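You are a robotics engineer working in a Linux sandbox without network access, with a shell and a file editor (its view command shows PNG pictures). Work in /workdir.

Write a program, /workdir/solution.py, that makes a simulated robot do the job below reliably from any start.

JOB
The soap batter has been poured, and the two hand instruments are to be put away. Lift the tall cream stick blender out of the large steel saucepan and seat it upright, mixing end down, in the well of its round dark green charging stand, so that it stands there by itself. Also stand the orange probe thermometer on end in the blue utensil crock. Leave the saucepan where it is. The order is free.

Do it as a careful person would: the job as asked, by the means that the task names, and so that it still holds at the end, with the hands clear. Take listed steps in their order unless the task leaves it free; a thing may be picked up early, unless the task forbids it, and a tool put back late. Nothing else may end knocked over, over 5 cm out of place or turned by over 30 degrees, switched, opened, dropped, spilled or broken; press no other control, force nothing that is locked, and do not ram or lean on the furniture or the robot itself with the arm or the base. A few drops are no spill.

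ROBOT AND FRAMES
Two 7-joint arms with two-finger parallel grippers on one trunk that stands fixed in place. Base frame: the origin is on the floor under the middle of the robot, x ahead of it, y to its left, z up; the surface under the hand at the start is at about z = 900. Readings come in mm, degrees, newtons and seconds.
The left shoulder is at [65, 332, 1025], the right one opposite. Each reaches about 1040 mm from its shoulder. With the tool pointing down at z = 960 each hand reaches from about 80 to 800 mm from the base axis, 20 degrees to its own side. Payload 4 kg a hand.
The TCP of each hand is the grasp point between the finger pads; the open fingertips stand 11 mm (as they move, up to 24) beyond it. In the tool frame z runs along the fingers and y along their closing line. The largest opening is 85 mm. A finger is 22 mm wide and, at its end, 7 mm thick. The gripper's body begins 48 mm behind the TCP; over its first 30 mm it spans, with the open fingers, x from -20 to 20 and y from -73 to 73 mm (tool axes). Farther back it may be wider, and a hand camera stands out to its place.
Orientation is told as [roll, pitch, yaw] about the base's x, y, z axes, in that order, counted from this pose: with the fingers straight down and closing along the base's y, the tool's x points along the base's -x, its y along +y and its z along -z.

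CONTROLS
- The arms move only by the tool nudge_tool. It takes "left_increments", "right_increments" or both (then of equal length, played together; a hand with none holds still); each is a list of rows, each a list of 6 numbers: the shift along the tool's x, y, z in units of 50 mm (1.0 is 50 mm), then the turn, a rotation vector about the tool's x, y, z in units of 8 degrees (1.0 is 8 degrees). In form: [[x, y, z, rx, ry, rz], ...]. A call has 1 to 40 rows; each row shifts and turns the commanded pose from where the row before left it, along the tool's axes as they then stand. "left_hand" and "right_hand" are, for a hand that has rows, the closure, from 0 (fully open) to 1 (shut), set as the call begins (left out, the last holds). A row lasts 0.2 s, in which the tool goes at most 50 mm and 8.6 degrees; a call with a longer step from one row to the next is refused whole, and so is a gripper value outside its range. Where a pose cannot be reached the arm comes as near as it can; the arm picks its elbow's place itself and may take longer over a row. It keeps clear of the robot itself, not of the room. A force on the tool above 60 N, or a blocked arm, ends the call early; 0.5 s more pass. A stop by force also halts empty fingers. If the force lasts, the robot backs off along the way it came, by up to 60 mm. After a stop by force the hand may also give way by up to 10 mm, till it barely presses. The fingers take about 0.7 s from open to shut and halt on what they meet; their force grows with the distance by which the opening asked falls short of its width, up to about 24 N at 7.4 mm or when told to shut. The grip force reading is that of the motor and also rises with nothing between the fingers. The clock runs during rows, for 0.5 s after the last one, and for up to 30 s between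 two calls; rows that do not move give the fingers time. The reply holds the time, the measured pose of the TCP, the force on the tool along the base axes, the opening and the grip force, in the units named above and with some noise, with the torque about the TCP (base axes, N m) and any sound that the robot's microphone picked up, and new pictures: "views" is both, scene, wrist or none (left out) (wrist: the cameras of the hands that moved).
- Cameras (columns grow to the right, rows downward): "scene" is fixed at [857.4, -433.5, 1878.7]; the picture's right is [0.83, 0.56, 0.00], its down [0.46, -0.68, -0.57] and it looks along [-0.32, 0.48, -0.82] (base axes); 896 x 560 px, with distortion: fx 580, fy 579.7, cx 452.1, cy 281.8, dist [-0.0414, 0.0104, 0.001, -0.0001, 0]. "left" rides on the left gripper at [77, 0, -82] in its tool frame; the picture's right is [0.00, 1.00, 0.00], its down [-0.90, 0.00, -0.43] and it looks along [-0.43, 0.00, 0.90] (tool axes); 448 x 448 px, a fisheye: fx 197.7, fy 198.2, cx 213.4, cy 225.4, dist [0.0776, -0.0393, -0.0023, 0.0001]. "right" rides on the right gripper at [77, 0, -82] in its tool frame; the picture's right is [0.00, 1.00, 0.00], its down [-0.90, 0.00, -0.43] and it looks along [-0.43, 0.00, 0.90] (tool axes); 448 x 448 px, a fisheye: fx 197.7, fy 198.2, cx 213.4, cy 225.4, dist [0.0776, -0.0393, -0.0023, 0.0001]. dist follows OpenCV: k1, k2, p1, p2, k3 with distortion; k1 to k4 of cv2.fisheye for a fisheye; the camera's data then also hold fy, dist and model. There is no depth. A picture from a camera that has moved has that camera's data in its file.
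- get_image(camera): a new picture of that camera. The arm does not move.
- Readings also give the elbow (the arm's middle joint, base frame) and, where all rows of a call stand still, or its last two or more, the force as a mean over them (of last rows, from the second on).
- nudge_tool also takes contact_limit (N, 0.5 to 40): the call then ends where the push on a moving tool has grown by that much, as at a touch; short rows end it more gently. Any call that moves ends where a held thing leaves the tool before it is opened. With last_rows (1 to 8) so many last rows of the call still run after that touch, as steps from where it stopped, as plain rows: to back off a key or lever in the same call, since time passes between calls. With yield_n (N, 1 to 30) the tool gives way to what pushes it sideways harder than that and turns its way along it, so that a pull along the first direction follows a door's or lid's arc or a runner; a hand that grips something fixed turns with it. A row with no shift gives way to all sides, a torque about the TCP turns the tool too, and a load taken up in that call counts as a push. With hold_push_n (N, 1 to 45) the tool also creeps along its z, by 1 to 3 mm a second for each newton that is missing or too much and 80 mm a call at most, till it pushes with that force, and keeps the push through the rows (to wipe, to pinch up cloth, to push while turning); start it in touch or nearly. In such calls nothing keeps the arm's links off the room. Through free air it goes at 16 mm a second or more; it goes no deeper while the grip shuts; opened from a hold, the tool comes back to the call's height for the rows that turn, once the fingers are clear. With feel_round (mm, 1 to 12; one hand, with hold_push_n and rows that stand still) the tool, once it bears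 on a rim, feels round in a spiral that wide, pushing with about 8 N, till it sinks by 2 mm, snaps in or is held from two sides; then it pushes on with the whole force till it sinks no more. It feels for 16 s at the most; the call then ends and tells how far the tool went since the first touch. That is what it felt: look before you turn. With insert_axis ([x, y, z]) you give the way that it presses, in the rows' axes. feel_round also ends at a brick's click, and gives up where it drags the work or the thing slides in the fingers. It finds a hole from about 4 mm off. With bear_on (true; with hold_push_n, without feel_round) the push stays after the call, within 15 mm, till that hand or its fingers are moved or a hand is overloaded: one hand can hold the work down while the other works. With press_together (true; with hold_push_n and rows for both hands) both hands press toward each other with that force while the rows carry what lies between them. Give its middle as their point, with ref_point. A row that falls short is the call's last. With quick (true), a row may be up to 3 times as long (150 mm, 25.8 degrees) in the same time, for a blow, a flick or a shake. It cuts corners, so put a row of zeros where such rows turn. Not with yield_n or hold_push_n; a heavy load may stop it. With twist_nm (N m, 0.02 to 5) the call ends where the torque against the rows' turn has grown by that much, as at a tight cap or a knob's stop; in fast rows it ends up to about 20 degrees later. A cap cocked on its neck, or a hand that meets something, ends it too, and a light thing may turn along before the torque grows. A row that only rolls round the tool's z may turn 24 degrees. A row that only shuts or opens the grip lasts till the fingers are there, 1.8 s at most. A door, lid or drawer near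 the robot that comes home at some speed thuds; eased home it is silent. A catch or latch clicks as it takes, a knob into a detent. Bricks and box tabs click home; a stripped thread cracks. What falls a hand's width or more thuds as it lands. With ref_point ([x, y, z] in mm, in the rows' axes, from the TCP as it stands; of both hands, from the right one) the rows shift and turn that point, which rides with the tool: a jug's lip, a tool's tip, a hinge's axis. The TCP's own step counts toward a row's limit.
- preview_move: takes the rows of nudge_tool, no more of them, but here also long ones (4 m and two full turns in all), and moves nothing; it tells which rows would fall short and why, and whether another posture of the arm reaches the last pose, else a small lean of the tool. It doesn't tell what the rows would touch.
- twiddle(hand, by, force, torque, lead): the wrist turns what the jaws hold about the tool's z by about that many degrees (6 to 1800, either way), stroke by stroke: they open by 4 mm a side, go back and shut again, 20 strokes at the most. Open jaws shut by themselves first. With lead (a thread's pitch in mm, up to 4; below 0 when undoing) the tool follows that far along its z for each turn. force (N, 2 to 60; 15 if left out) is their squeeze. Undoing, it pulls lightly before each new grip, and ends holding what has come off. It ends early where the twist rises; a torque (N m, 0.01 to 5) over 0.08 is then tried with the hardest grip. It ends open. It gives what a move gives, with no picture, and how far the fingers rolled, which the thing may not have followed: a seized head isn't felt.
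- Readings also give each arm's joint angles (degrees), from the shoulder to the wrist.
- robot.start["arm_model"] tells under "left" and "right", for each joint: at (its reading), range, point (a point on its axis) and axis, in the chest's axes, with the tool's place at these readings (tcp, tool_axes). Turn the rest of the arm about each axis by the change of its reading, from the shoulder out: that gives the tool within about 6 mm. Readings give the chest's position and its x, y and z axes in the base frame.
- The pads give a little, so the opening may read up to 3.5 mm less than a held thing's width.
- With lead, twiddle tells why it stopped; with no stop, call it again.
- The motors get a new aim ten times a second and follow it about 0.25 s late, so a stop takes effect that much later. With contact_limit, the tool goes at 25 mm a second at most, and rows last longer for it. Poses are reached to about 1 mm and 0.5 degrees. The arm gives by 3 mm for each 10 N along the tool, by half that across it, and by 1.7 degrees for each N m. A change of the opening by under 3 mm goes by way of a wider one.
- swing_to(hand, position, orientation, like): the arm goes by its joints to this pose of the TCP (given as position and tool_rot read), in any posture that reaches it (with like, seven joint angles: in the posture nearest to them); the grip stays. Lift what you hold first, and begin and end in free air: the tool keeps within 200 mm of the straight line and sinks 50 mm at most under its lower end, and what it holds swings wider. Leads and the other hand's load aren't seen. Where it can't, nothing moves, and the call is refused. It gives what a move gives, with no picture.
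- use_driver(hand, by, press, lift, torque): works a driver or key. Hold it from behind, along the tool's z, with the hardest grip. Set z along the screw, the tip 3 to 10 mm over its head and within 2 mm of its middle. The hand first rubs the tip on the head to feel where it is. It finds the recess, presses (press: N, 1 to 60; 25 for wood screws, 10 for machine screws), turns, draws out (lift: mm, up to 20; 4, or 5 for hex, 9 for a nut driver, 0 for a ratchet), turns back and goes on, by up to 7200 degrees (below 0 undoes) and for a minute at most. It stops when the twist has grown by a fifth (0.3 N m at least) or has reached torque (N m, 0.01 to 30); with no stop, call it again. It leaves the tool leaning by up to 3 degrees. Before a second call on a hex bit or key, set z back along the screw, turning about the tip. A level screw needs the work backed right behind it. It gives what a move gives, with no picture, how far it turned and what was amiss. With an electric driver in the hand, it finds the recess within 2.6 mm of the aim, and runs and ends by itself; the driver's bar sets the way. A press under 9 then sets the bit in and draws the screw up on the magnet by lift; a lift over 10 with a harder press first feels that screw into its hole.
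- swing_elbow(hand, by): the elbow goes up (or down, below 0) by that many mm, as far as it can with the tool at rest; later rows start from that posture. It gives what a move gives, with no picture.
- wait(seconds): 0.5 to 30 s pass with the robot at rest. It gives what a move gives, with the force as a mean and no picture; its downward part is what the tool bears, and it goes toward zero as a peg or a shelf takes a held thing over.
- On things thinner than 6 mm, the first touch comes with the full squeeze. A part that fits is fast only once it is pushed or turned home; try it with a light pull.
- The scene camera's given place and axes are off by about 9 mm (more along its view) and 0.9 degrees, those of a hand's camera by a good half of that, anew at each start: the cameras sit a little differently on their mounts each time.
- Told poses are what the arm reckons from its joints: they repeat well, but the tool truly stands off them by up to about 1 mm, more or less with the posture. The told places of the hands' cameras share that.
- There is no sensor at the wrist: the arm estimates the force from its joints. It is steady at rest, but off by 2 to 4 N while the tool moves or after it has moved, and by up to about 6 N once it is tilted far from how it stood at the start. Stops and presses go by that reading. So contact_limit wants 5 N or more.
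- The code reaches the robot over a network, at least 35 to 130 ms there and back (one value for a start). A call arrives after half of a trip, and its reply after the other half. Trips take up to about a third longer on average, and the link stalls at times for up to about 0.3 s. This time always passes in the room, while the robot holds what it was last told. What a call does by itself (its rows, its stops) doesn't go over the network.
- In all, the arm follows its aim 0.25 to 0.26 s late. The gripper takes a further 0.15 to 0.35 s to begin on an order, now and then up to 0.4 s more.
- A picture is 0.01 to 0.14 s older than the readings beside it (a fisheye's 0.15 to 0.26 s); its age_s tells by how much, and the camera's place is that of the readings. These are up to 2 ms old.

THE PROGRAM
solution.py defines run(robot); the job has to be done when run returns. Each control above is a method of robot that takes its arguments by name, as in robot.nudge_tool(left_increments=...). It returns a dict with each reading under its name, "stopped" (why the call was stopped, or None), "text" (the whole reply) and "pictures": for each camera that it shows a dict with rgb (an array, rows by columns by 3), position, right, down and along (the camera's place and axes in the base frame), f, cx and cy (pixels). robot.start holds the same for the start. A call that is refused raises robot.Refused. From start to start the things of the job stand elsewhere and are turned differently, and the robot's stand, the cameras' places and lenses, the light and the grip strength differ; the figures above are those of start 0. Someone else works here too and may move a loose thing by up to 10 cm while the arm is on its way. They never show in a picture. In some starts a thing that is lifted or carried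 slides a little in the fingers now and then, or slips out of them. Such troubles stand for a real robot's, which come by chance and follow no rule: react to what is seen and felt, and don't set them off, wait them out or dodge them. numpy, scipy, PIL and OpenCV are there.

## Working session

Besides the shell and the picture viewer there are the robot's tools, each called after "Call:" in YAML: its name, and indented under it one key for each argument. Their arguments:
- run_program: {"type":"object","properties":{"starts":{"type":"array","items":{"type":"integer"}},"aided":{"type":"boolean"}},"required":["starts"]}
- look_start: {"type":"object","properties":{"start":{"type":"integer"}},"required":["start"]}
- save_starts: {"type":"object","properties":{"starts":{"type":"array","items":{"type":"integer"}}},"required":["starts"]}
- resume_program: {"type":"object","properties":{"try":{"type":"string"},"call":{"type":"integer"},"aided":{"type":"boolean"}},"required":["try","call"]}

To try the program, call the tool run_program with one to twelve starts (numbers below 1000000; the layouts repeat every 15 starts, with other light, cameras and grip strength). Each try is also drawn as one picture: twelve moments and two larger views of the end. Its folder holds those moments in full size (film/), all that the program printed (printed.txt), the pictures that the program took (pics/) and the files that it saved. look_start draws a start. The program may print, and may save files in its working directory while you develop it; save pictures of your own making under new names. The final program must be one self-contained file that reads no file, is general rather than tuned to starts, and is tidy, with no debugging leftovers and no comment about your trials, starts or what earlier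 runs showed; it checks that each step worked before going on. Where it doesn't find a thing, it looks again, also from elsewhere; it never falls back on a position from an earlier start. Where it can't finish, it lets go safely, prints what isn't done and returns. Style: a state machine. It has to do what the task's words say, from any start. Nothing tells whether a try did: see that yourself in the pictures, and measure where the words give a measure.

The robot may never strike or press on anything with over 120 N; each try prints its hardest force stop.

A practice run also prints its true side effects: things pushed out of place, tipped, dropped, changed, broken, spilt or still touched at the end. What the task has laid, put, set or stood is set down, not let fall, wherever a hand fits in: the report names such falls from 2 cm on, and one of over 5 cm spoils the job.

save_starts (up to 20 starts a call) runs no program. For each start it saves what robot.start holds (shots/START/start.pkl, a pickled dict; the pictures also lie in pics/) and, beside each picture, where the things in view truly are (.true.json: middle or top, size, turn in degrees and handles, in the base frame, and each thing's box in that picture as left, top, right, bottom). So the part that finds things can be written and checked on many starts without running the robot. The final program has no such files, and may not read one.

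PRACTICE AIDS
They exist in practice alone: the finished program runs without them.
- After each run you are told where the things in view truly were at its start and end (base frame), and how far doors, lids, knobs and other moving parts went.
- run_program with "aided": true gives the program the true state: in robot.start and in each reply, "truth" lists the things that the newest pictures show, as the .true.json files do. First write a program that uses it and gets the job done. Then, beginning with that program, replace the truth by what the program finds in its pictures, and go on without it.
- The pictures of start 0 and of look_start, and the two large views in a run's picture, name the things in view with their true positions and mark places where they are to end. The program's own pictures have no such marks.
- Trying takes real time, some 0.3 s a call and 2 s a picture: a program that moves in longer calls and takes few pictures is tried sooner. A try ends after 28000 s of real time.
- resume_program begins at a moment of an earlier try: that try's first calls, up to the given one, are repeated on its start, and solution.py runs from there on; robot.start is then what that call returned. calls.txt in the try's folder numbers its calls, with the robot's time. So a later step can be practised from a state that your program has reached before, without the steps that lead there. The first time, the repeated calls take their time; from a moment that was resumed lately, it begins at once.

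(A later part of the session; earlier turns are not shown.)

Call:
run_program:
  starts: [3003,3004,3005,3006,3007,3008,3009,3010,3011,3012,3013,3014]

```text
start 3003: the program ran to its end; ended at 144 s after 105 calls; force stops 0; side effects: none; picture: runs/024_start3003/film.png
truly, at the start (base frame, mm): cordless stick blender middle [693.0, 325.0, 1085.0], turned -74.0 degrees; blender's charging stand middle [675.0, -107.0, 920.0], turned -90.0 degrees; probe thermometer middle [423.0, -175.0, 909.0], turned -65.0 degrees; utensil crock middle [640.0, 39.0, 980.0], turned -73.0 degrees; saucepan of soap batter middle [684.0, 396.0, 963.0], turned -74.0 degrees; thermometer's on/off key middle [461.0, -255.0, 917.0], slid to -0.0 (shut 0.0, open 2.0)
truly, at the end (base frame, mm): cordless stick blender middle [673.0, -109.0, 1092.0], turned -64.0 degrees; blender's charging stand middle [675.0, -107.0, 920.0], turned -90.0 degrees; probe thermometer middle [675.0, 24.0, 1016.0], turned -21.0 degrees; utensil crock middle [640.0, 39.0, 980.0], turned -73.0 degrees; saucepan of soap batter middle [684.0, 396.0, 963.0], turned -74.0 degrees; blender's run key middle [673.0, -109.0, 1272.0], slid to -0.0 (shut 0.0, open 2.0); blender's charging stand cord middle [736.0, -208.0, 938.0]; blender's charging stand plug middle [829.0, -260.0, 921.0], turned -90.0 degrees
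truly, parts that move: thermometer's on/off key slides from 0 (shut) to 2 (open) mm: -0 at the start, -0 to -0 on the way, -0 at the end; blender's run key slides from 0 (shut) to 2 (open) mm: -0 at the start, -0 to -0 on the way, -0 at the end

start 3004: the program ran to its end; ended at 161 s after 108 calls; force stops 0; side effects: none; picture: runs/024_start3004/film.png
truly, at the start (base frame, mm): cordless stick blender middle [773.0, 337.0, 1085.0], turned -76.0 degrees; blender's charging stand middle [675.0, -57.0, 920.0], turned -90.0 degrees; probe thermometer middle [470.0, 125.0, 909.0], turned -40.0 degrees; utensil crock middle [743.0, 103.0, 980.0], turned 151.0 degrees; saucepan of soap batter middle [766.0, 408.0, 963.0], turned -76.0 degrees; thermometer's on/off key middle [538.0, 68.0, 917.0], slid to -0.0 (shut 0.0, open 2.0)
truly, at the end (base frame, mm): cordless stick blender middle [675.0, -58.0, 1092.0], turned -109.0 degrees; blender's charging stand middle [675.0, -57.0, 920.0], turned -90.0 degrees; probe thermometer middle [714.0, 77.0, 1016.0], turned -139.0 degrees; utensil crock middle [743.0, 103.0, 980.0], turned 151.0 degrees; saucepan of soap batter middle [766.0, 408.0, 963.0], turned -76.0 degrees; blender's run key middle [675.0, -58.0, 1272.0], slid to -0.0 (shut 0.0, open 2.0); blender's charging stand cord middle [736.0, -158.0, 938.0]; blender's charging stand plug middle [829.0, -210.0, 921.0], turned -90.0 degrees
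truly, parts that move: thermometer's on/off key slides from 0 (shut) to 2 (open) mm: -0 at the start, -0 to -0 on the way, -0 at the end; blender's run key slides from 0 (shut) to 2 (open) mm: -0 at the start, -0 to -0 on the way, -0 at the end

start 3005: the program ran to its end; ended at 301 s after 226 calls; force stops 0; side effects: none; picture: runs/024_start3005/film.png
truly, at the start (base frame, mm): cordless stick blender middle [825.0, 265.0, 1085.0], turned -90.0 degrees; blender's charging stand middle [675.0, -107.0, 920.0], turned -90.0 degrees; probe thermometer middle [713.0, -316.0, 909.0], turned -112.0 degrees; utensil crock middle [513.0, 208.0, 980.0], turned -107.0 degrees; saucepan of soap batter middle [835.0, 335.0, 963.0], turned -90.0 degrees
truly, at the end (base frame, mm): cordless stick blender middle [676.0, -108.0, 1092.0], turned -117.0 degrees; blender's charging stand middle [675.0, -107.0, 920.0], turned -90.0 degrees; probe thermometer middle [552.0, 208.0, 1016.0], turned 6.0 degrees; utensil crock middle [513.0, 208.0, 980.0], turned -107.0 degrees; saucepan of soap batter middle [835.0, 335.0, 963.0], turned -90.0 degrees; blender's run key middle [676.0, -108.0, 1272.0], slid to -0.0 (shut 0.0, open 2.0); blender's charging stand cord middle [736.0, -208.0, 938.0]; blender's charging stand plug middle [829.0, -260.0, 921.0], turned -90.0 degrees
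truly, parts that move: blender's run key slides from 0 (shut) to 2 (open) mm: -0 at the start, -0 to -0 on the way, -0 at the end; thermometer's on/off key slides from 0 (shut) to 2 (open) mm: -0 at the start, -0 to -0 on the way, -0 at the end
lift_blender: the blender has slid 57 mm down in the fingers
lift_blender: the blender has left the fingers
lift_blender: the blender has slid 76 mm down in the fingers
lift_blender: the blender has slid 49 mm down in the fingers

start 3006: the program ran to its end; ended at 191 s after 126 calls; force stops 0; side effects: none; picture: runs/024_start3006/film.png
truly, at the start (base frame, mm): cordless stick blender middle [707.0, 360.0, 1085.0], turned -19.0 degrees; blender's charging stand middle [625.0, -107.0, 920.0], turned -90.0 degrees; probe thermometer middle [483.0, -160.0, 909.0], turned -85.0 degrees; utensil crock middle [633.0, 72.0, 980.0], turned 22.0 degrees; saucepan of soap batter middle [644.0, 393.0, 963.0], turned -19.0 degrees; thermometer's on/off key middle [491.0, -248.0, 917.0], slid to -0.0 (shut 0.0, open 2.0)
truly, at the end (base frame, mm): cordless stick blender middle [626.0, -108.0, 1092.0], turned -60.0 degrees; blender's charging stand middle [625.0, -107.0, 920.0], turned -90.0 degrees; probe thermometer middle [671.0, 72.0, 1016.0], turned -14.0 degrees; utensil crock middle [633.0, 72.0, 980.0], turned 22.0 degrees; saucepan of soap batter middle [644.0, 393.0, 963.0], turned -19.0 degrees; blender's run key middle [626.0, -108.0, 1272.0], slid to -0.0 (shut 0.0, open 2.0); thermometer's on/off key middle [671.0, 70.0, 1105.0], slid to -0.0 (shut 0.0, open 2.0); blender's charging stand cord middle [686.0, -208.0, 938.0]; blender's charging stand plug middle [779.0, -260.0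, 921.0], turned -90.0 degrees; whisk middle [900.0, -415.0, 927.0], turned 0.0 degrees
truly, parts that move: thermometer's on/off key slides from 0 (shut) to 2 (open) mm: -0 at the start, -0 to -0 on the way, -0 at the end; blender's run key slides from 0 (shut) to 2 (open) mm: -0 at the start, -0 to -0 on the way, -0 at the end; kitchen scale tare button slides from 0 (shut) to 2 (open) mm: -0 at the start, -0 to -0 on the way, -0 at the end
grip_thermometer: the thermometer is not seen where it lay

start 3007: the program ran to its end; ended at 222 s after 154 calls; force stops 0; side effects: none; picture: runs/024_start3007/film.png
truly, at the start (base frame, mm): cordless stick blender middle [825.0, 215.0, 1085.0], turned -90.0 degrees; blender's charging stand middle [675.0, -157.0, 920.0], turned -90.0 degrees; probe thermometer middle [544.0, -264.0, 909.0], turned 93.0 degrees; utensil crock middle [506.0, 101.0, 980.0], turned 166.0 degrees; saucepan of soap batter middle [835.0, 285.0, 963.0], turned -90.0 degrees; thermometer's on/off key middle [539.0, -175.0, 917.0], slid to -0.0 (shut 0.0, open 2.0)
truly, at the end (base frame, mm): cordless stick blender middle [675.0, -156.0, 1092.0], turned -120.0 degrees; blender's charging stand middle [675.0, -157.0, 920.0], turned -90.0 degrees; probe thermometer middle [526.0, 134.0, 1016.0], turned 53.0 degrees; utensil crock middle [506.0, 101.0, 980.0], turned 166.0 degrees; saucepan of soap batter middle [835.0, 285.0, 963.0], turned -90.0 degrees; blender's run key middle [675.0, -156.0, 1272.0], slid to -0.0 (shut 0.0, open 2.0); blender's charging stand cord middle [736.0, -258.0, 938.0]; blender's charging stand plug middle [829.0, -310.0, 921.0], turned -90.0 degrees
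truly, parts that move: thermometer's on/off key slides from 0 (shut) to 2 (open) mm: -0 at the start, -0 to -0 on the way, -0 at the end; blender's run key slides from 0 (shut) to 2 (open) mm: -0 at the start, -0 to -0 on the way, -0 at the end
grip_thermometer: the thermometer is not seen where it lay
lift_thermometer: the thermometer has left the fingers

start 3008: the program ran to its end; ended at 140 s after 100 calls; force stops 0; side effects: none; picture: runs/024_start3008/film.png
truly, at the start (base frame, mm): cordless stick blender middle [848.0, 286.0, 1085.0], turned 17.0 degrees; blender's charging stand middle [725.0, -157.0, 920.0], turned -90.0 degrees; probe thermometer middle [463.0, -299.0, 909.0], turned 81.0 degrees; utensil crock middle [552.0, -79.0, 980.0], turned 19.0 degrees; saucepan of soap batter middle [777.0, 275.0, 963.0], turned 17.0 degrees; thermometer's on/off key middle [477.0, -211.0, 917.0], slid to -0.0 (shut 0.0, open 2.0)
truly, at the end (base frame, mm): cordless stick blender middle [848.0, 286.0, 1085.0], turned 17.0 degrees; blender's charging stand middle [725.0, -157.0, 920.0], turned -90.0 degrees; probe thermometer middle [614.0, -117.0, 1016.0], turned -103.0 degrees; utensil crock middle [620.0, -78.0, 980.0], turned 20.0 degrees; saucepan of soap batter middle [777.0, 275.0, 963.0], turned 17.0 degrees; thermometer's on/off key middle [611.0, -130.0, 1104.0], slid to -0.0 (shut 0.0, open 2.0); blender's charging stand cord middle [786.0, -258.0, 938.0]; blender's charging stand plug middle [879.0, -310.0, 921.0], turned -90.0 degrees; lab beaker middle [800.0, 660.0, 947.0], turned -90.0 degrees
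truly, parts that move: thermometer's on/off key slides from 0 (shut) to 2 (open) mm: -0 at the start, -0 to -0 on the way, -0 at the end; blender's run key slides from 0 (shut) to 2 (open) mm: -0 at the start, -0 to -0 on the way, -0 at the end
look_closer: no grip on the blender can be reached
look_closer: no grip on the blender can be reached
look_closer: no grip on the blender can be reached
look_closer: no grip on the blender can be reached
look_closer: no grip on the blender can be reached
look_closer: no grip on the blender can be reached
look_closer: no grip on the blender can be reached
look_closer: no grip on the blender can be reached
Not done: the blender is not seated in its stand

start 3009: the program ran to its end; ended at 168 s after 123 calls; force stops 0; side effects: none; picture: runs/024_start3009/film.png
truly, at the start (base frame, mm): cordless stick blender middle [798.0, 253.0, 1085.0], turned -90.0 degrees; blender's charging stand middle [725.0, -107.0, 920.0], turned -90.0 degrees; probe thermometer middle [679.0, -360.0, 909.0], turned 160.0 degrees; utensil crock middle [515.0, 279.0, 980.0], turned -1.0 degrees; saucepan of soap batter middle [809.0, 324.0, 963.0], turned -90.0 degrees
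truly, at the end (base frame, mm): cordless stick blender middle [729.0, -107.0, 1092.0], turned -87.0 degrees; blender's charging stand middle [725.0, -107.0, 920.0], turned -90.0 degrees; probe thermometer middle [506.0, 273.0, 1001.0], turned 152.0 degrees; utensil crock middle [515.0, 279.0, 980.0], turned -2.0 degrees; saucepan of soap batter middle [809.0, 324.0, 963.0], turned -90.0 degrees; blender's run key middle [729.0, -107.0, 1272.0], slid to -0.0 (shut 0.0, open 2.0); blender's charging stand cord middle [786.0, -208.0, 938.0]; blender's charging stand plug middle [879.0, -260.0, 921.0], turned -90.0 degrees
truly, parts that move: thermometer's on/off key slides from 0 (shut) to 2 (open) mm: -0 at the start, -0 to -0 on the way, -0 at the end; blender's run key slides from 0 (shut) to 2 (open) mm: -0 at the start, -0 to -0 on the way, -0 at the end
grip_thermometer: the thermometer is not seen where it lay

start 3010: the program ran to its end; ended at 147 s after 111 calls; force stops 0; side effects: none; picture: runs/024_start3010/film.png
truly, at the start (base frame, mm): cordless stick blender middle [762.0, 359.0, 1085.0], turned -30.0 degrees; blender's charging stand middle [675.0, -57.0, 920.0], turned -90.0 degrees; probe thermometer middle [476.0, -72.0, 909.0], turned 136.0 degrees; utensil crock middle [574.0, 109.0, 980.0], turned 20.0 degrees; saucepan of soap batter middle [706.0, 403.0, 963.0], turned -30.0 degrees; thermometer's on/off key middle [412.0, -10.0, 917.0], slid to -0.0 (shut 0.0, open 2.0)
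truly, at the end (base frame, mm): cordless stick blender middle [677.0, -56.0, 1092.0], turned -19.0 degrees; blender's charging stand middle [675.0, -57.0, 920.0], turned -90.0 degrees; probe thermometer middle [604.0, 134.0, 1016.0], turned 30.0 degrees; utensil crock middle [574.0, 109.0, 980.0], turned 20.0 degrees; saucepan of soap batter middle [706.0, 403.0, 963.0], turned -30.0 degrees; blender's run key middle [677.0, -56.0, 1272.0], slid to -0.0 (shut 0.0, open 2.0); thermometer's on/off key middle [604.0, 132.0, 1105.0], slid to -0.0 (shut 0.0, open 2.0); blender's charging stand cord middle [736.0, -158.0, 938.0]; blender's charging stand plug middle [829.0, -210.0, 921.0], turned -90.0 degrees
truly, parts that move: thermometer's on/off key slides from 0 (shut) to 2 (open) mm: -0 at the start, -0 to -0 on the way, -0 at the end; blender's run key slides from 0 (shut) to 2 (open) mm: -0 at the start, -0 to -0 on the way, -0 at the end

start 3011: the program ran to its end; ended at 181 s after 125 calls; force stops 0; side effects: none; picture: runs/024_start3011/film.png
truly, at the start (base frame, mm): cordless stick blender middle [753.0, 386.0, 1085.0], turned 3.0 degrees; blender's charging stand middle [675.0, -107.0, 920.0], turned -90.0 degrees; probe thermometer middle [493.0, -219.0, 909.0], turned -129.0 degrees; utensil crock middle [753.0, 41.0, 980.0], turned -92.0 degrees; saucepan of soap batter middle [682.0, 393.0, 963.0], turned 3.0 degrees; thermometer's on/off key middle [437.0, -287.0, 917.0], slid to -0.0 (shut 0.0, open 2.0)
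truly, at the end (base frame, mm): cordless stick blender middle [674.0, -109.0, 1092.0], turned -37.0 degrees; blender's charging stand middle [675.0, -107.0, 920.0], turned -90.0 degrees; probe thermometer middle [724.0, 15.0, 1016.0], turned -137.0 degrees; utensil crock middle [753.0, 41.0, 980.0], turned -92.0 degrees; saucepan of soap batter middle [682.0, 393.0, 963.0], turned 3.0 degrees; blender's run key middle [674.0, -109.0, 1272.0], slid to -0.0 (shut 0.0, open 2.0); blender's charging stand cord middle [736.0, -208.0, 938.0]; blender's charging stand plug middle [829.0, -260.0, 921.0], turned -90.0 degrees
truly, parts that move: thermometer's on/off key slides from 0 (shut) to 2 (open) mm: -0 at the start, -0 to -0 on the way, -0 at the end; blender's run key slides from 0 (shut) to 2 (open) mm: -0 at the start, -0 to -0 on the way, -0 at the end; kitchen scale tare button slides from 0 (shut) to 2 (open) mm: -0 at the start, -0 to -0 on the way, -0 at the end
grip_thermometer: the thermometer is not seen where it lay

start 3012: the program ran to its end; ended at 284 s after 202 calls; force stops 0; side effects: none; picture: runs/024_start3012/film.png
truly, at the start (base frame, mm): cordless stick blender middle [840.0, 206.0, 1085.0], turned 23.0 degrees; blender's charging stand middle [725.0, -257.0, 920.0], turned -90.0 degrees; probe thermometer middle [524.0, -253.0, 909.0], turned -175.0 degrees; utensil crock middle [478.0, -142.0, 980.0], turned -169.0 degrees; saucepan of soap batter middle [771.0, 187.0, 963.0], turned 23.0 degrees
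truly, at the end (base frame, mm): cordless stick blender middle [724.0, -258.0, 1092.0], turned -16.0 degrees; blender's charging stand middle [725.0, -257.0, 920.0], turned -90.0 degrees; probe thermometer middle [441.0, -129.0, 1016.0], turned 170.0 degrees; utensil crock middle [478.0, -142.0, 980.0], turned -169.0 degrees; saucepan of soap batter middle [771.0, 187.0, 963.0], turned 23.0 degrees; blender's run key middle [724.0, -258.0, 1272.0], slid to -0.0 (shut 0.0, open 2.0); blender's charging stand cord middle [786.0, -358.0, 938.0]; blender's charging stand plug middle [879.0, -410.0, 921.0], turned -90.0 degrees
truly, parts that move: blender's run key slides from 0 (shut) to 2 (open) mm: -0 at the start, -0 to -0 on the way, -0 at the end; thermometer's on/off key slides from 0 (shut) to 2 (open) mm: -0 at the start, -0 to -0 on the way, -0 at the end; kitchen scale tare button slides from 0 (shut) to 2 (open) mm: -0 at the start, -0 to -0 on the way, -0 at the end
lift_thermometer: the thermometer has left the fingers
lift_blender: the blender has slid 60 mm down in the fingers
carry_blender: the left hand did not get to its goal (stopped in row 27 (left hand): the held thing left the tool; the commanded pose is now the measured one)

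start 3013: the program ran to its end; ended at 190 s after 136 calls; force stops 0; side effects: none; picture: runs/024_start3013/film.png
truly, at the start (base frame, mm): cordless stick blender middle [832.0, 241.0, 1085.0], turned -38.0 degrees; blender's charging stand middle [725.0, -157.0, 920.0], turned -90.0 degrees; probe thermometer middle [684.0, -347.0, 909.0], turned -116.0 degrees; utensil crock middle [474.0, -4.0, 980.0], turned -85.0 degrees; saucepan of soap batter middle [783.0, 293.0, 963.0], turned -38.0 degrees
truly, at the end (base frame, mm): cordless stick blender middle [724.0, -157.0, 1092.0], turned -64.0 degrees; blender's charging stand middle [725.0, -157.0, 920.0], turned -90.0 degrees; probe thermometer middle [511.0, -18.0, 1016.0], turned -8.0 degrees; utensil crock middle [474.0, -4.0, 980.0], turned -85.0 degrees; saucepan of soap batter middle [783.0, 293.0, 963.0], turned -38.0 degrees; blender's run key middle [724.0, -157.0, 1272.0], slid to -0.0 (shut 0.0, open 2.0); blender's charging stand cord middle [786.0, -258.0, 938.0]; blender's charging stand plug middle [879.0, -310.0, 921.0], turned -90.0 degrees
truly, parts that move: blender's run key slides from 0 (shut) to 2 (open) mm: -0 at the start, -0 to -0 on the way, -0 at the end; thermometer's on/off key slides from 0 (shut) to 2 (open) mm: -0 at the start, -0 to -0 on the way, -0 at the end
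lift_blender: the blender has slid 119 mm down in the fingers

start 3014: the program ran to its end; ended at 207 s after 137 calls; force stops 0; side effects: none; picture: runs/024_start3014/film.png
truly, at the start (base frame, mm): cordless stick blender middle [825.0, 265.0, 1085.0], turned -90.0 degrees; blender's charging stand middle [675.0, -107.0, 920.0], turned -90.0 degrees; probe thermometer middle [478.0, -344.0, 909.0], turned 149.0 degrees; utensil crock middle [605.0, 248.0, 980.0], turned 112.0 degrees; saucepan of soap batter middle [835.0, 336.0, 963.0], turned -90.0 degrees; thermometer's on/off key middle [401.0, -299.0, 917.0], slid to -0.0 (shut 0.0, open 2.0)
truly, at the end (base frame, mm): cordless stick blender middle [675.0, -110.0, 1092.0], turned -171.0 degrees; blender's charging stand middle [675.0, -107.0, 920.0], turned -90.0 degrees; probe thermometer middle [588.0, 214.0, 1016.0], turned -120.0 degrees; utensil crock middle [605.0, 248.0, 980.0], turned 112.0 degrees; saucepan of soap batter middle [835.0, 336.0, 963.0], turned -90.0 degrees; blender's run key middle [675.0, -110.0, 1272.0], slid to -0.0 (shut 0.0, open 2.0); thermometer's on/off key middle [581.0, 201.0, 1104.0], slid to -0.0 (shut 0.0, open 2.0); blender's charging stand cord middle [736.0, -208.0, 938.0]; blender's charging stand plug middle [829.0, -260.0, 921.0], turned -90.0 degrees
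truly, parts that move: thermometer's on/off key slides from 0 (shut) to 2 (open) mm: -0 at the start, -0 to -0 on the way, -0 at the end; blender's run key slides from 0 (shut) to 2 (open) mm: -0 at the start, -0 to -0 on the way, -0 at the end
lift_thermometer: the thermometer has left the fingers
```

```bash
cd /workdir; ls; ls dev; cat dev/p5_job.py
```

```text
__pycache__
dev
pics
runs
shots
solution.py
start0
__pycache__
aided_job.py
base.py
brief.sh
build.sh
cam.py
data.py
draw.py
dry.sh
ed.py
final.py
final_v1.py
final_v2.py
m1.py
m2.py
mont.py
p1_geom.py
p2_kin.py
p3_dbg.py
p3_old.py
p3_vision.py
p4_body.py
p4_body_aided.py
p4_prev.py
p5_job.py
p5_prev.py
p6_debug.py
p7_inject.py
t_at.py
t_dbg.py
t_edge.py
t_find.py
t_kin.py
t_ov.py
t_plan.py
t_re.py
t_shape.py
t_sim.py
t_slide.py
t_stat.py
t_world.py


# ---------------------------------------------------------------- the job

TASKS = {'thermometer': 'the thermometer is not standing in the crock',
         'blender': 'the blender is not seated in its stand'}
NEEDS = {'thermometer': ('thermometer', 'crock'), 'blender': ('blender', 'stand')}
MOST_TRIES, MOST_REGRIPS = 8, 5
CORD_REACH = 245.0
LOOKOUTS = (('left', (750, 250), -15), ('right', (600, -200), 15),
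            ('left', (650, 0), -60), ('right', (650, 50), 60))


class Job:
    """A state machine: each state is a method that does one step, checks it and gives the next state."""

    def __init__(self, robot):
        self.robot = robot
        self.body = Body(robot)
        self.world = World(self.body)
        self.done, self.lifted = set(), set()
        self.tries = dict.fromkeys(TASKS, 0)
        self.lookouts = list(LOOKOUTS)
        self.task = self.plan = self.pan = self.source = None
        self.ahead = []  # postures that the working arm is going to need
        self.close_in = False
        self.regrips = 0

    def run(self):
        state = self.take_stock
        while state:
            try:
                state = state()
            except (Trouble, self.robot.Refused) as trouble:
                print('%s: %s' % (state.__name__, trouble))
                state = self.recover
        for task in TASKS.keys() - self.done:
            print('Not done:', TASKS[task])

    # What the states share

    def look(self):
        """Checks the hold and takes pictures at rest; gives the cameras that show each thing."""
        self.body.rest()
        if self.has_lost_hold():
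            raise Trouble('the %s has left the fingers' % self.task)
        pictures = {camera: self.robot.get_image(camera=camera)['pictures'][camera] for camera in CAMERAS}
        things = [thing for thing in SHAPES if thing != 'thermometer' or thing not in self.done]
        shown = self.world.see(pictures, things)
        if shown['blender'] and 'blender' not in self.lifted:
            self.pan = self.world.pose('blender').p
        if self.holding(self.task):
            self.note_load(bool(shown[self.task]))
        return shown

    def note_load(self, seen):
        """Gives the held thing room, and the heavy blender room to slide down: more if it is not seen."""
        balls = BALLS[self.task]
        if self.task == 'blender':
            balls = np.vstack([balls, balls[0] - (0, 0, 25 if seen else 85, 0)])
        self.body.loads[self.plan.hand] = balls_at(self.world.poses[self.task], balls)

    def holding(self, thing):
        return self.world.holders.get(thing)

    def seat(self):
        return self.world.pose('stand').p + WELL_FLOOR * UP

    def thickness(self):
        """How high the thermometer's case is, the way it lies or last lay."""
        return 2 * self.world.shapes['thermometer'].height

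    def posts(self, blender=True):
        """Upright cylinders round what stands on the counter; a tall thing not yet found may be anywhere ahead."""
        sizes = {'stand': (STAND_RADIUS, STAND_HEIGHT), 'crock': (CROCK_RADIUS, CROCK_HEIGHT)}
        if 'thermometer' in self.done:
            sizes['crock'] = (CROCK_RADIUS + 15, CROCK_FLOOR + CASE_LENGTH + PROBE_LENGTH + 5)
        if blender and not self.holding('blender'):
            sizes['blender'] = (33, WELL_FLOOR + BLENDER_HEIGHT)
        posts = [(*self.pan[:2], PAN_REACH, COUNTER + PAN_HEIGHT)] if self.pan is not None else []
        for thing, (radius, height) in sizes.items():
            place = (*self.world.pose(thing).p[:2], radius) if thing in self.world.poses else (5600, 0, 5000)
            posts.append((*place, COUNTER + height))
        return posts

    def cord(self):
        """Where the stand's cord may be."""
        return [(*self.seat()[:2], CORD_REACH, COUNTER + 70)] if 'stand' in self.world.poses else []

    def planner(self, blender=True):
        handle = [(*self.pan[:2], HANDLE_REACH, COUNTER + PAN_HEIGHT)] if self.pan is not None else []
        return Planner(self.body, self.posts(blender), self.cord() + handle)

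    def watch(self, hand, marks, azimuth):
        """Has the idle hand's camera watch the marks, clear of where the other arm is and is going to be."""
        busy = self.body.balls(other(hand), [self.body.joints(other(hand)), *self.ahead])
        self.body.travel(self.planner().views(hand, marks, facing(azimuth, 35)[:, 2], busy), self.posts())
        self.body.set_fingers(hand, WIDEST)

    def marks(self):
        """The points to keep in view while the present task's thing is put away."""
        if self.task == 'thermometer':
            return [self.world.pose('crock').p + CROCK_HEIGHT * UP]
        return [self.seat() + 25 * UP, self.seat() + 300 * UP]

    def varied(self, plans):
        """The plans in an order that is left more to chance with every setback."""
        chance = 1.5 * max(self.tries[self.task] - 2, 0)
        return sorted(plans, key=lambda plan: plan.cost + chance * self.body.random.random())

    def close_fingers(self, width, errors):
        hand = self.plan.hand
        self.source = self.world.pose(self.task)
        self.body.set_fingers(hand, 0)
        self.body.rest()
        if abs(self.body.opening(hand) - width) > 5:
            self.world.forget(self.task)
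            raise Trouble('the fingers closed to %.0f mm' % self.body.opening(hand))
        self.world.hand_over(self.task, hand, errors)
        self.note_load(True)
        self.lifted.add(self.task)

    def has_lost_hold(self):
        return self.holding(self.task) and self.body.opening(self.plan.hand) < 8

    def let_go(self):
        """Notes that the hand is empty. The blender is looked for where it was held, the thermometer anywhere."""
        self.body.loads.pop(self.plan.hand)
        self.world.hand_over(self.task, None, (3, 3, 3, 1, 1, 0))
        if self.task == 'thermometer' or self.world.pose('blender').p[2] > COUNTER + WELL_FLOOR + 8:
            self.world.forget(self.task)

    def withdraw(self):
        """Takes the working hand out of the tight place it may be in: up with a load, else back and open."""
        if not self.close_in:
            return
        self.close_in = False
        body, hand = self.body, self.plan.hand
        pose = body.pose(hand)
        if self.holding(self.task):
            rim = CROCK_HEIGHT if self.task == 'thermometer' else PAN_HEIGHT
            body.retreat(hand, pose.shifted(max(body.shortfall(hand, rim), 0) * UP))
        else:
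            body.set_fingers(hand, CASE_OPENING if self.task == 'thermometer' else WIDEST)
            body.retreat(hand, pose.backed(55), pose.backed(110).shifted(50 * pose.R[2, 2] * UP + 50 * UP))

    def is_in_crock(self, views):
        """Whether so many of the newest pictures show the orange case at one spot over the crock's mouth."""
        spots = np.mgrid[-75:76:3, -75:76:3, CROCK_HEIGHT + 10:CROCK_HEIGHT + 51:5].reshape(3, -1).T
        spots = self.world.pose('crock').p + spots[np.hypot(spots[:, 0], spots[:, 1]) < 75]
        votes = sum((share > 0.7) & seen for share, seen in
                    (picture.paint_at(ORANGE, spots) for picture in self.world.pictures.values()))
        return (votes >= views).sum() > 10

    def is_seated(self):
        blender = self.world.pose('blender')
        off = blender.p - self.seat()
        return np.hypot(*off[:2]) < 12 and abs(off[2]) < 8 and angle_between(blender.R[:, 2], UP) < 4

    # States that find out where the job stands

    def take_stock(self):
        """Looks with all cameras, notes what is done, and picks what to do next."""
        poses, self.ahead = self.world.poses, []
        shown = self.look()
        views = 1 if 'thermometer' in self.done else 2
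        if 'thermometer' in self.lifted and 'crock' in poses and self.is_in_crock(views):
            self.done.add('thermometer')
            self.world.forget('thermometer')
        else:
            self.done.discard('thermometer')
        if shown['blender'] and 'stand' in poses and self.is_seated():
            self.done.add('blender')
        else:
            self.done.discard('blender')
        tasks = [task for task in TASKS if task not in self.done and self.tries[task] < MOST_TRIES]
        if not tasks:
            return None
        unseen = any(not shown.get(thing) for thing in NEEDS[tasks[0]]) or 'blender' not in poses
        if unseen and self.lookouts:
            return self.look_around
        self.task = next((task for task in tasks if all(thing in poses for thing in NEEDS[task])), None)
        if self.task is None:
            return None
        self.tries[self.task] += 1
        self.lookouts = list(LOOKOUTS)
        return self.reach_thermometer if self.task == 'thermometer' else self.reach_blender

    def look_around(self):
        """Turns a hand's camera on the next part of the counter."""
        hand, spot, azimuth = self.lookouts.pop(0)
        marks = [np.array([*spot, COUNTER + height]) for height in (150, 0, BLENDER_HEIGHT)]
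        self.watch(hand, marks, azimuth)
        return self.take_stock

    def look_closer(self):
        """Looks afresh, from near by, at a thing on which no grip can be reached: it may have been misjudged."""
        print('look_closer: no grip on the %s can be reached' % self.task)
        spot = self.world.pose(self.task).p
        hand = 'left' if spot[1] > 0 else 'right'
        azimuth = bearing(spot - self.body.arms[hand].shoulder) + (25 if self.tries[self.task] % 2 else -25)
        self.watch(hand, [spot, spot + BALLS[self.task][-1, 2] * UP], azimuth)
        self.world.forget(self.task)
        return self.take_stock

    def recover(self):
        """Gets the hand clear after a setback, and goes on with what it holds, if anything."""
        self.body.rest()
        if self.has_lost_hold():
            self.let_go()
        self.withdraw()
        self.world.doubt()
        if not self.holding(self.task):
            return self.take_stock
        self.tries[self.task] += 1
        return self.put_back if self.tries[self.task] > MOST_TRIES else self.watch_anew

    def watch_anew(self):
        """Has the idle hand, which may have been in the way or seen too little, watch from another side."""
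        hand, marks = other(self.plan.hand), self.marks()
        azimuth = bearing(marks[0] - self.body.pose(hand).p) + (35 if self.tries[self.task] % 2 else -35)
        self.watch(hand, marks, azimuth)
        self.look()
        return self.carry_thermometer if self.task == 'thermometer' else self.carry_blender

    def put_back(self):
        """Sets what is held down where it was taken from or, failing that, right where it is."""
        body, hand = self.body, self.plan.hand
        goal = self.source @ self.world.poses[self.task].inverse()
        if self.tries[self.task] <= MOST_TRIES + 1:
            over = goal.shifted((body.pose(hand).p[2] - goal.p[2]) * UP)
            if np.linalg.norm(over.p - body.pose(hand).p) < 90:
                body.glide(hand, over, mm=15)
            else:
                body.carry(hand, [over.shifted(body.shortfall(hand, PAN_HEIGHT) * UP)], self.posts())
        lowest = balls_at(self.world.pose(self.task), BALLS[self.task])[:, 2].min()
        body.touch_down(hand, body.pose(hand).shifted((COUNTER - 25 - lowest) * UP), 5, 10)
        self.close_in = True
        return self.release

    # States for the thermometer

    def reach_thermometer(self):
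        body, planner, thickness = self.body, self.planner(), self.thickness()
        thermometer, crock = self.world.pose('thermometer'), self.world.pose('crock')
        plans = self.varied(planner.over_thermometer(thermometer, thickness, crock))
        if not plans:
            return self.look_closer
        hand, idle = plans[0].hand, other(plans[0].hand)
        held = thermometer_grip(thermometer, thickness, *plans[0].style).inverse() @ thermometer
        releases = planner.over_crock(hand, held, thickness, crock, plans[0].posture)
        self.ahead = [plan.posture for plan in plans[:1] + releases[:2]]
        self.watch(idle, self.marks(), -70 if idle == 'left' else 70)
        body.set_fingers(hand, CASE_OPENING)
        self.plan = body.travel([plan for plan in plans if plan.hand == hand], self.posts())
        return self.grip_thermometer

    def grip_thermometer(self):
        """Goes down in steps, and sees before each that the thermometer still lies there."""
        body, hand = self.body, self.plan.hand
        aim = self.plan.pose.shifted(-CASE_HOVER * UP)
        for height in (28, 0, None):
            shown = self.look()
            grip = thermometer_grip(self.world.pose('thermometer'), self.thickness(), *self.plan.style)
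            step, slack = aim.step_to(grip), 6 if height is None else 20
            if not shown['thermometer'] or np.linalg.norm(step[:3]) > slack or np.linalg.norm(step[3:]) > 8:
                raise Trouble('the thermometer is not seen where it lay')
            if height is not None:
                aim, self.close_in = grip, True
                body.glide(hand, grip.shifted(height * UP), mm=20, contact_limit=12)
        self.close_fingers(CASE_WIDTH + CASE_THICKNESS - self.thickness(), (1, 5, 1, 1, 1, 4))
        return self.lift_thermometer

    def lift_thermometer(self):
        """Tips the case up. Near the stand the probe may lie under the cord, so it is first drawn out lengthwise."""
        body, hand = self.body, self.plan.hand
        thermometer = self.world.pose('thermometer')
        tip = Pose(thermometer.at(TIP), thermometer.R)
        raised = tip.stepped(np.array([0, 0, 4, 0, 8, 0]))
        corners = [raised @ tip.inverse() @ body.pose(hand)]
        near_cord = gap(balls_at(thermometer, BALLS['thermometer'][4:]), self.cord()) < 0
        for _ in range(6 if near_cord else 0):
            drawn = corners[-1].shifted(-22 * raised.R[:, 0])
            poses = line(body.pose(hand), *corners, drawn, drawn.shifted(85 * UP))
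            track = body.arms[hand].follow(body.joints(hand), poses)
            if len(track) < len(poses) or body.room(hand, track[-6:], self.posts()).min() < 8:
                break
            corners.append(drawn)
        body.retreat(hand, *corners, corners[-1].shifted(70 * UP), mm=15)
        self.look()
        if body.shortfall(hand, 0) > 0:
            raise Trouble('the thermometer has not come up from the counter')
        self.close_in = False
        return self.carry_thermometer

    def carry_thermometer(self):
        body, hand = self.body, self.plan.hand
        held, crock = self.world.poses['thermometer'], self.world.pose('crock')
        plans = self.planner().over_crock(hand, held, self.thickness(), crock, body.joints(hand))
        self.plan = body.travel(self.varied(plans), self.posts())
        return self.stand_thermometer

    def stand_thermometer(self):
        """Lowers the case into the crock clear of its wall, then nearer to it till the tip touches the floor."""
        body, hand = self.body, self.plan.hand
        aim = self.plan.pose.shifted(-CROCK_HOVER * UP)
        azimuth, lean = self.plan.style
        inward = -8 * np.sign(lean) * heading(azimuth)
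        for height in (110, 9, None):
            if not self.look()['crock']:
                raise Trouble('the crock is not seen')
            held, crock = self.world.poses['thermometer'], self.world.pose('crock')
            release = thermometer_release(crock, held, self.thickness(), azimuth, lean)
            if np.linalg.norm(release.p - aim.p) > 20 or np.isinf(self.planner().crowding(release, CASE_OPENING)):
                raise Trouble('the crock or the held thermometer has shifted')
            aim, self.close_in = release, True
            over = release.shifted((body.pose(hand).p[2] - release.p[2]) * UP)
            if height is None:
                body.glide(hand, over, mm=3, contact_limit=12)
            else:
                body.glide(hand, over.shifted(inward), release.shifted(inward + height * UP), mm=20, contact_limit=12)
        touched = body.touch_down(hand, release.shifted(-12 * UP), 2, 6)
        if not touched or self.has_lost_hold() or body.pose(hand).p[2] > release.p[2] + 7:
            raise Trouble('the tip did not come to the floor of the crock')
        return self.release

    def release(self):
        self.let_go()
        self.withdraw()
        return self.take_stock

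    # States for the blender

    def reach_blender(self):
        body, foot = self.body, self.world.pose('blender').p
        pairs = self.planner(blender=False).before_blender(foot, self.seat())
        if not pairs:
            return self.look_closer
        taking, seating = pairs[0]
        hand, idle = taking.hand, other(taking.hand)
        grip, seated = blender_grip(foot, *taking.style), blender_grip(self.seat(), *seating.style)
        way = line(seated, seated.shifted(BLENDER_LIFT * UP), grip.shifted(BLENDER_LIFT * UP), grip)
        self.ahead = [taking.posture, *body.arms[hand].postures(way[::7])[0]]
        watch_stand = partial(self.watch, idle, self.marks(), seating.style[1] + (90 if hand == 'left' else -90))
        hand_is_in_the_way = self.plan is not None and self.plan.hand == hand
        if not hand_is_in_the_way:
            watch_stand()
        body.set_fingers(hand, WIDEST)
        self.plan = body.travel(self.varied(plan for plan, _ in pairs if plan.hand == hand), self.posts())
        if hand_is_in_the_way:
            watch_stand()
        return self.grip_blender

    def grip_blender(self):
        """Goes in by steps, and sees before each that the blender still stands there."""
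        body, hand = self.body, self.plan.hand
        aim = self.plan.pose.shifted(-60 * UP).backed(-BLENDER_HOVER)
        for back in (55, 0, None):
            shown = self.look()
            grip = blender_grip(self.world.pose('blender').p, *self.plan.style)
            if not shown['blender'] or np.linalg.norm(grip.p - aim.p) > (6 if back is None else 20):
                raise Trouble('the blender is not seen where it stood')
            if back is not None:
                aim, self.close_in = grip, True
                body.glide(hand, grip.backed(back), mm=18)
        self.close_fingers(BLENDER_WIDTH, (3, 3, 0.5, 0.4, 0.4, 0))
        return self.lift_blender

    def lift_blender(self):
        """Lifts the bell well over the pan's rim. If it slides far or does not come up, it is set back."""
        body, hand = self.body, self.plan.hand
        start = body.pose(hand)
        for _ in range(3):
            body.retreat(hand, body.pose(hand).shifted(body.shortfall(hand, PAN_HEIGHT) * UP))
            self.look()
            if np.hypot(*(body.pose(hand).p - start.p)[:2]) > 12:
                break
            slide = body.pose(hand).p[2] - self.world.pose('blender').p[2] - BLENDER_GRIP
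            if slide > 30 and self.regrips < MOST_REGRIPS:
                print('lift_blender: the blender has slid %.0f mm down in the fingers' % slide)
                self.regrips += 1
                self.tries['blender'] -= 1
                return self.put_back
            if body.shortfall(hand, PAN_HEIGHT) < 12:
                self.close_in = False
                return self.carry_blender
        print('lift_blender: the blender has not come straight up')
        return self.put_back

    def carry_blender(self):
        body, hand, held = self.body, self.plan.hand, self.world.poses['blender']
        plans = self.planner().before_upright(hand, self.seat(), held)
        foot = np.append(self.seat()[:2], self.world.pose('blender').p[2] + body.shortfall(hand, STAND_HEIGHT))
        body.carry(hand, [blender_grip(foot, *plan.style) for plan in plans], self.posts())
        return self.seat_blender

    def seat_blender(self):
        """Lines the bell up just over the well, then lowers it till it rests on the well's floor."""
        body, hand = self.body, self.plan.hand
        azimuth = bearing(body.pose(hand).R[:, 2])
        over_rim = (STAND_HEIGHT - WELL_FLOOR + 9) * UP
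        for _ in range(5):
            shown = self.look()
            if not (shown['stand'] and shown['blender']):
                raise Trouble('the stand and the blender are not both seen')
            seated = blender_grip(self.seat(), self.world.poses['blender'], azimuth)
            blender = self.world.pose('blender')
            off = blender.p - self.seat() - over_rim
            if np.hypot(*off[:2]) > 60:
                raise Trouble('the stand is not under the blender')
            if np.hypot(*off[:2]) < 2 and off[2] < 6 and angle_between(blender.R[:, 2], UP) < 1.5:
                break
            self.close_in = True
            ready = seated.shifted(over_rim)
            body.glide(hand, ready.shifted(max(off[2], 0) * UP), ready, mm=15, contact_limit=12)
        touched = body.touch_down(hand, seated.shifted(-8 * UP), 3, 8)
        self.look()
        if not (touched and self.is_seated()):
            raise Trouble('the bell did not come to the floor of the well')
        return self.release


def run(robot):
    Job(robot).run()
```

```bash
cd /workdir; ls runs | tail -30; ls runs/024_start3009 runs/024_start3009/film; cat runs/024_start3009/printed.txt; cat runs/024_start3008/printed.txt
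```

```text
020_start2
020_start2010
020_start2013
020_start2015
020_start2019
020_start9
021_start16
021_start18
021_start2019
021_start23
021_start24
021_start25
021_start26
021_start27
021_start29
021_start39
022_start27
023_start16
024_start3003
024_start3004
024_start3005
024_start3006
024_start3007
024_start3008
024_start3009
024_start3010
024_start3011
024_start3012
024_start3013
024_start3014
runs/024_start3009:
calls.txt
film
film.png
pics
printed.txt
solution.py

runs/024_start3009/film:
00_0s.png
01_24s.png
02_30s.png
03_46s.png
04_55s.png
05_74s.png
06_85s.png
07_97s.png
08_121s.png
09_138s.png
10_150s.png
11_168s.png
grip_thermometer: the thermometer is not seen where it lay
look_closer: no grip on the blender can be reached
look_closer: no grip on the blender can be reached
look_closer: no grip on the blender can be reached
look_closer: no grip on the blender can be reached
look_closer: no grip on the blender can be reached
look_closer: no grip on the blender can be reached
look_closer: no grip on the blender can be reached
look_closer: no grip on the blender can be reached
Not done: the blender is not seated in its stand
```

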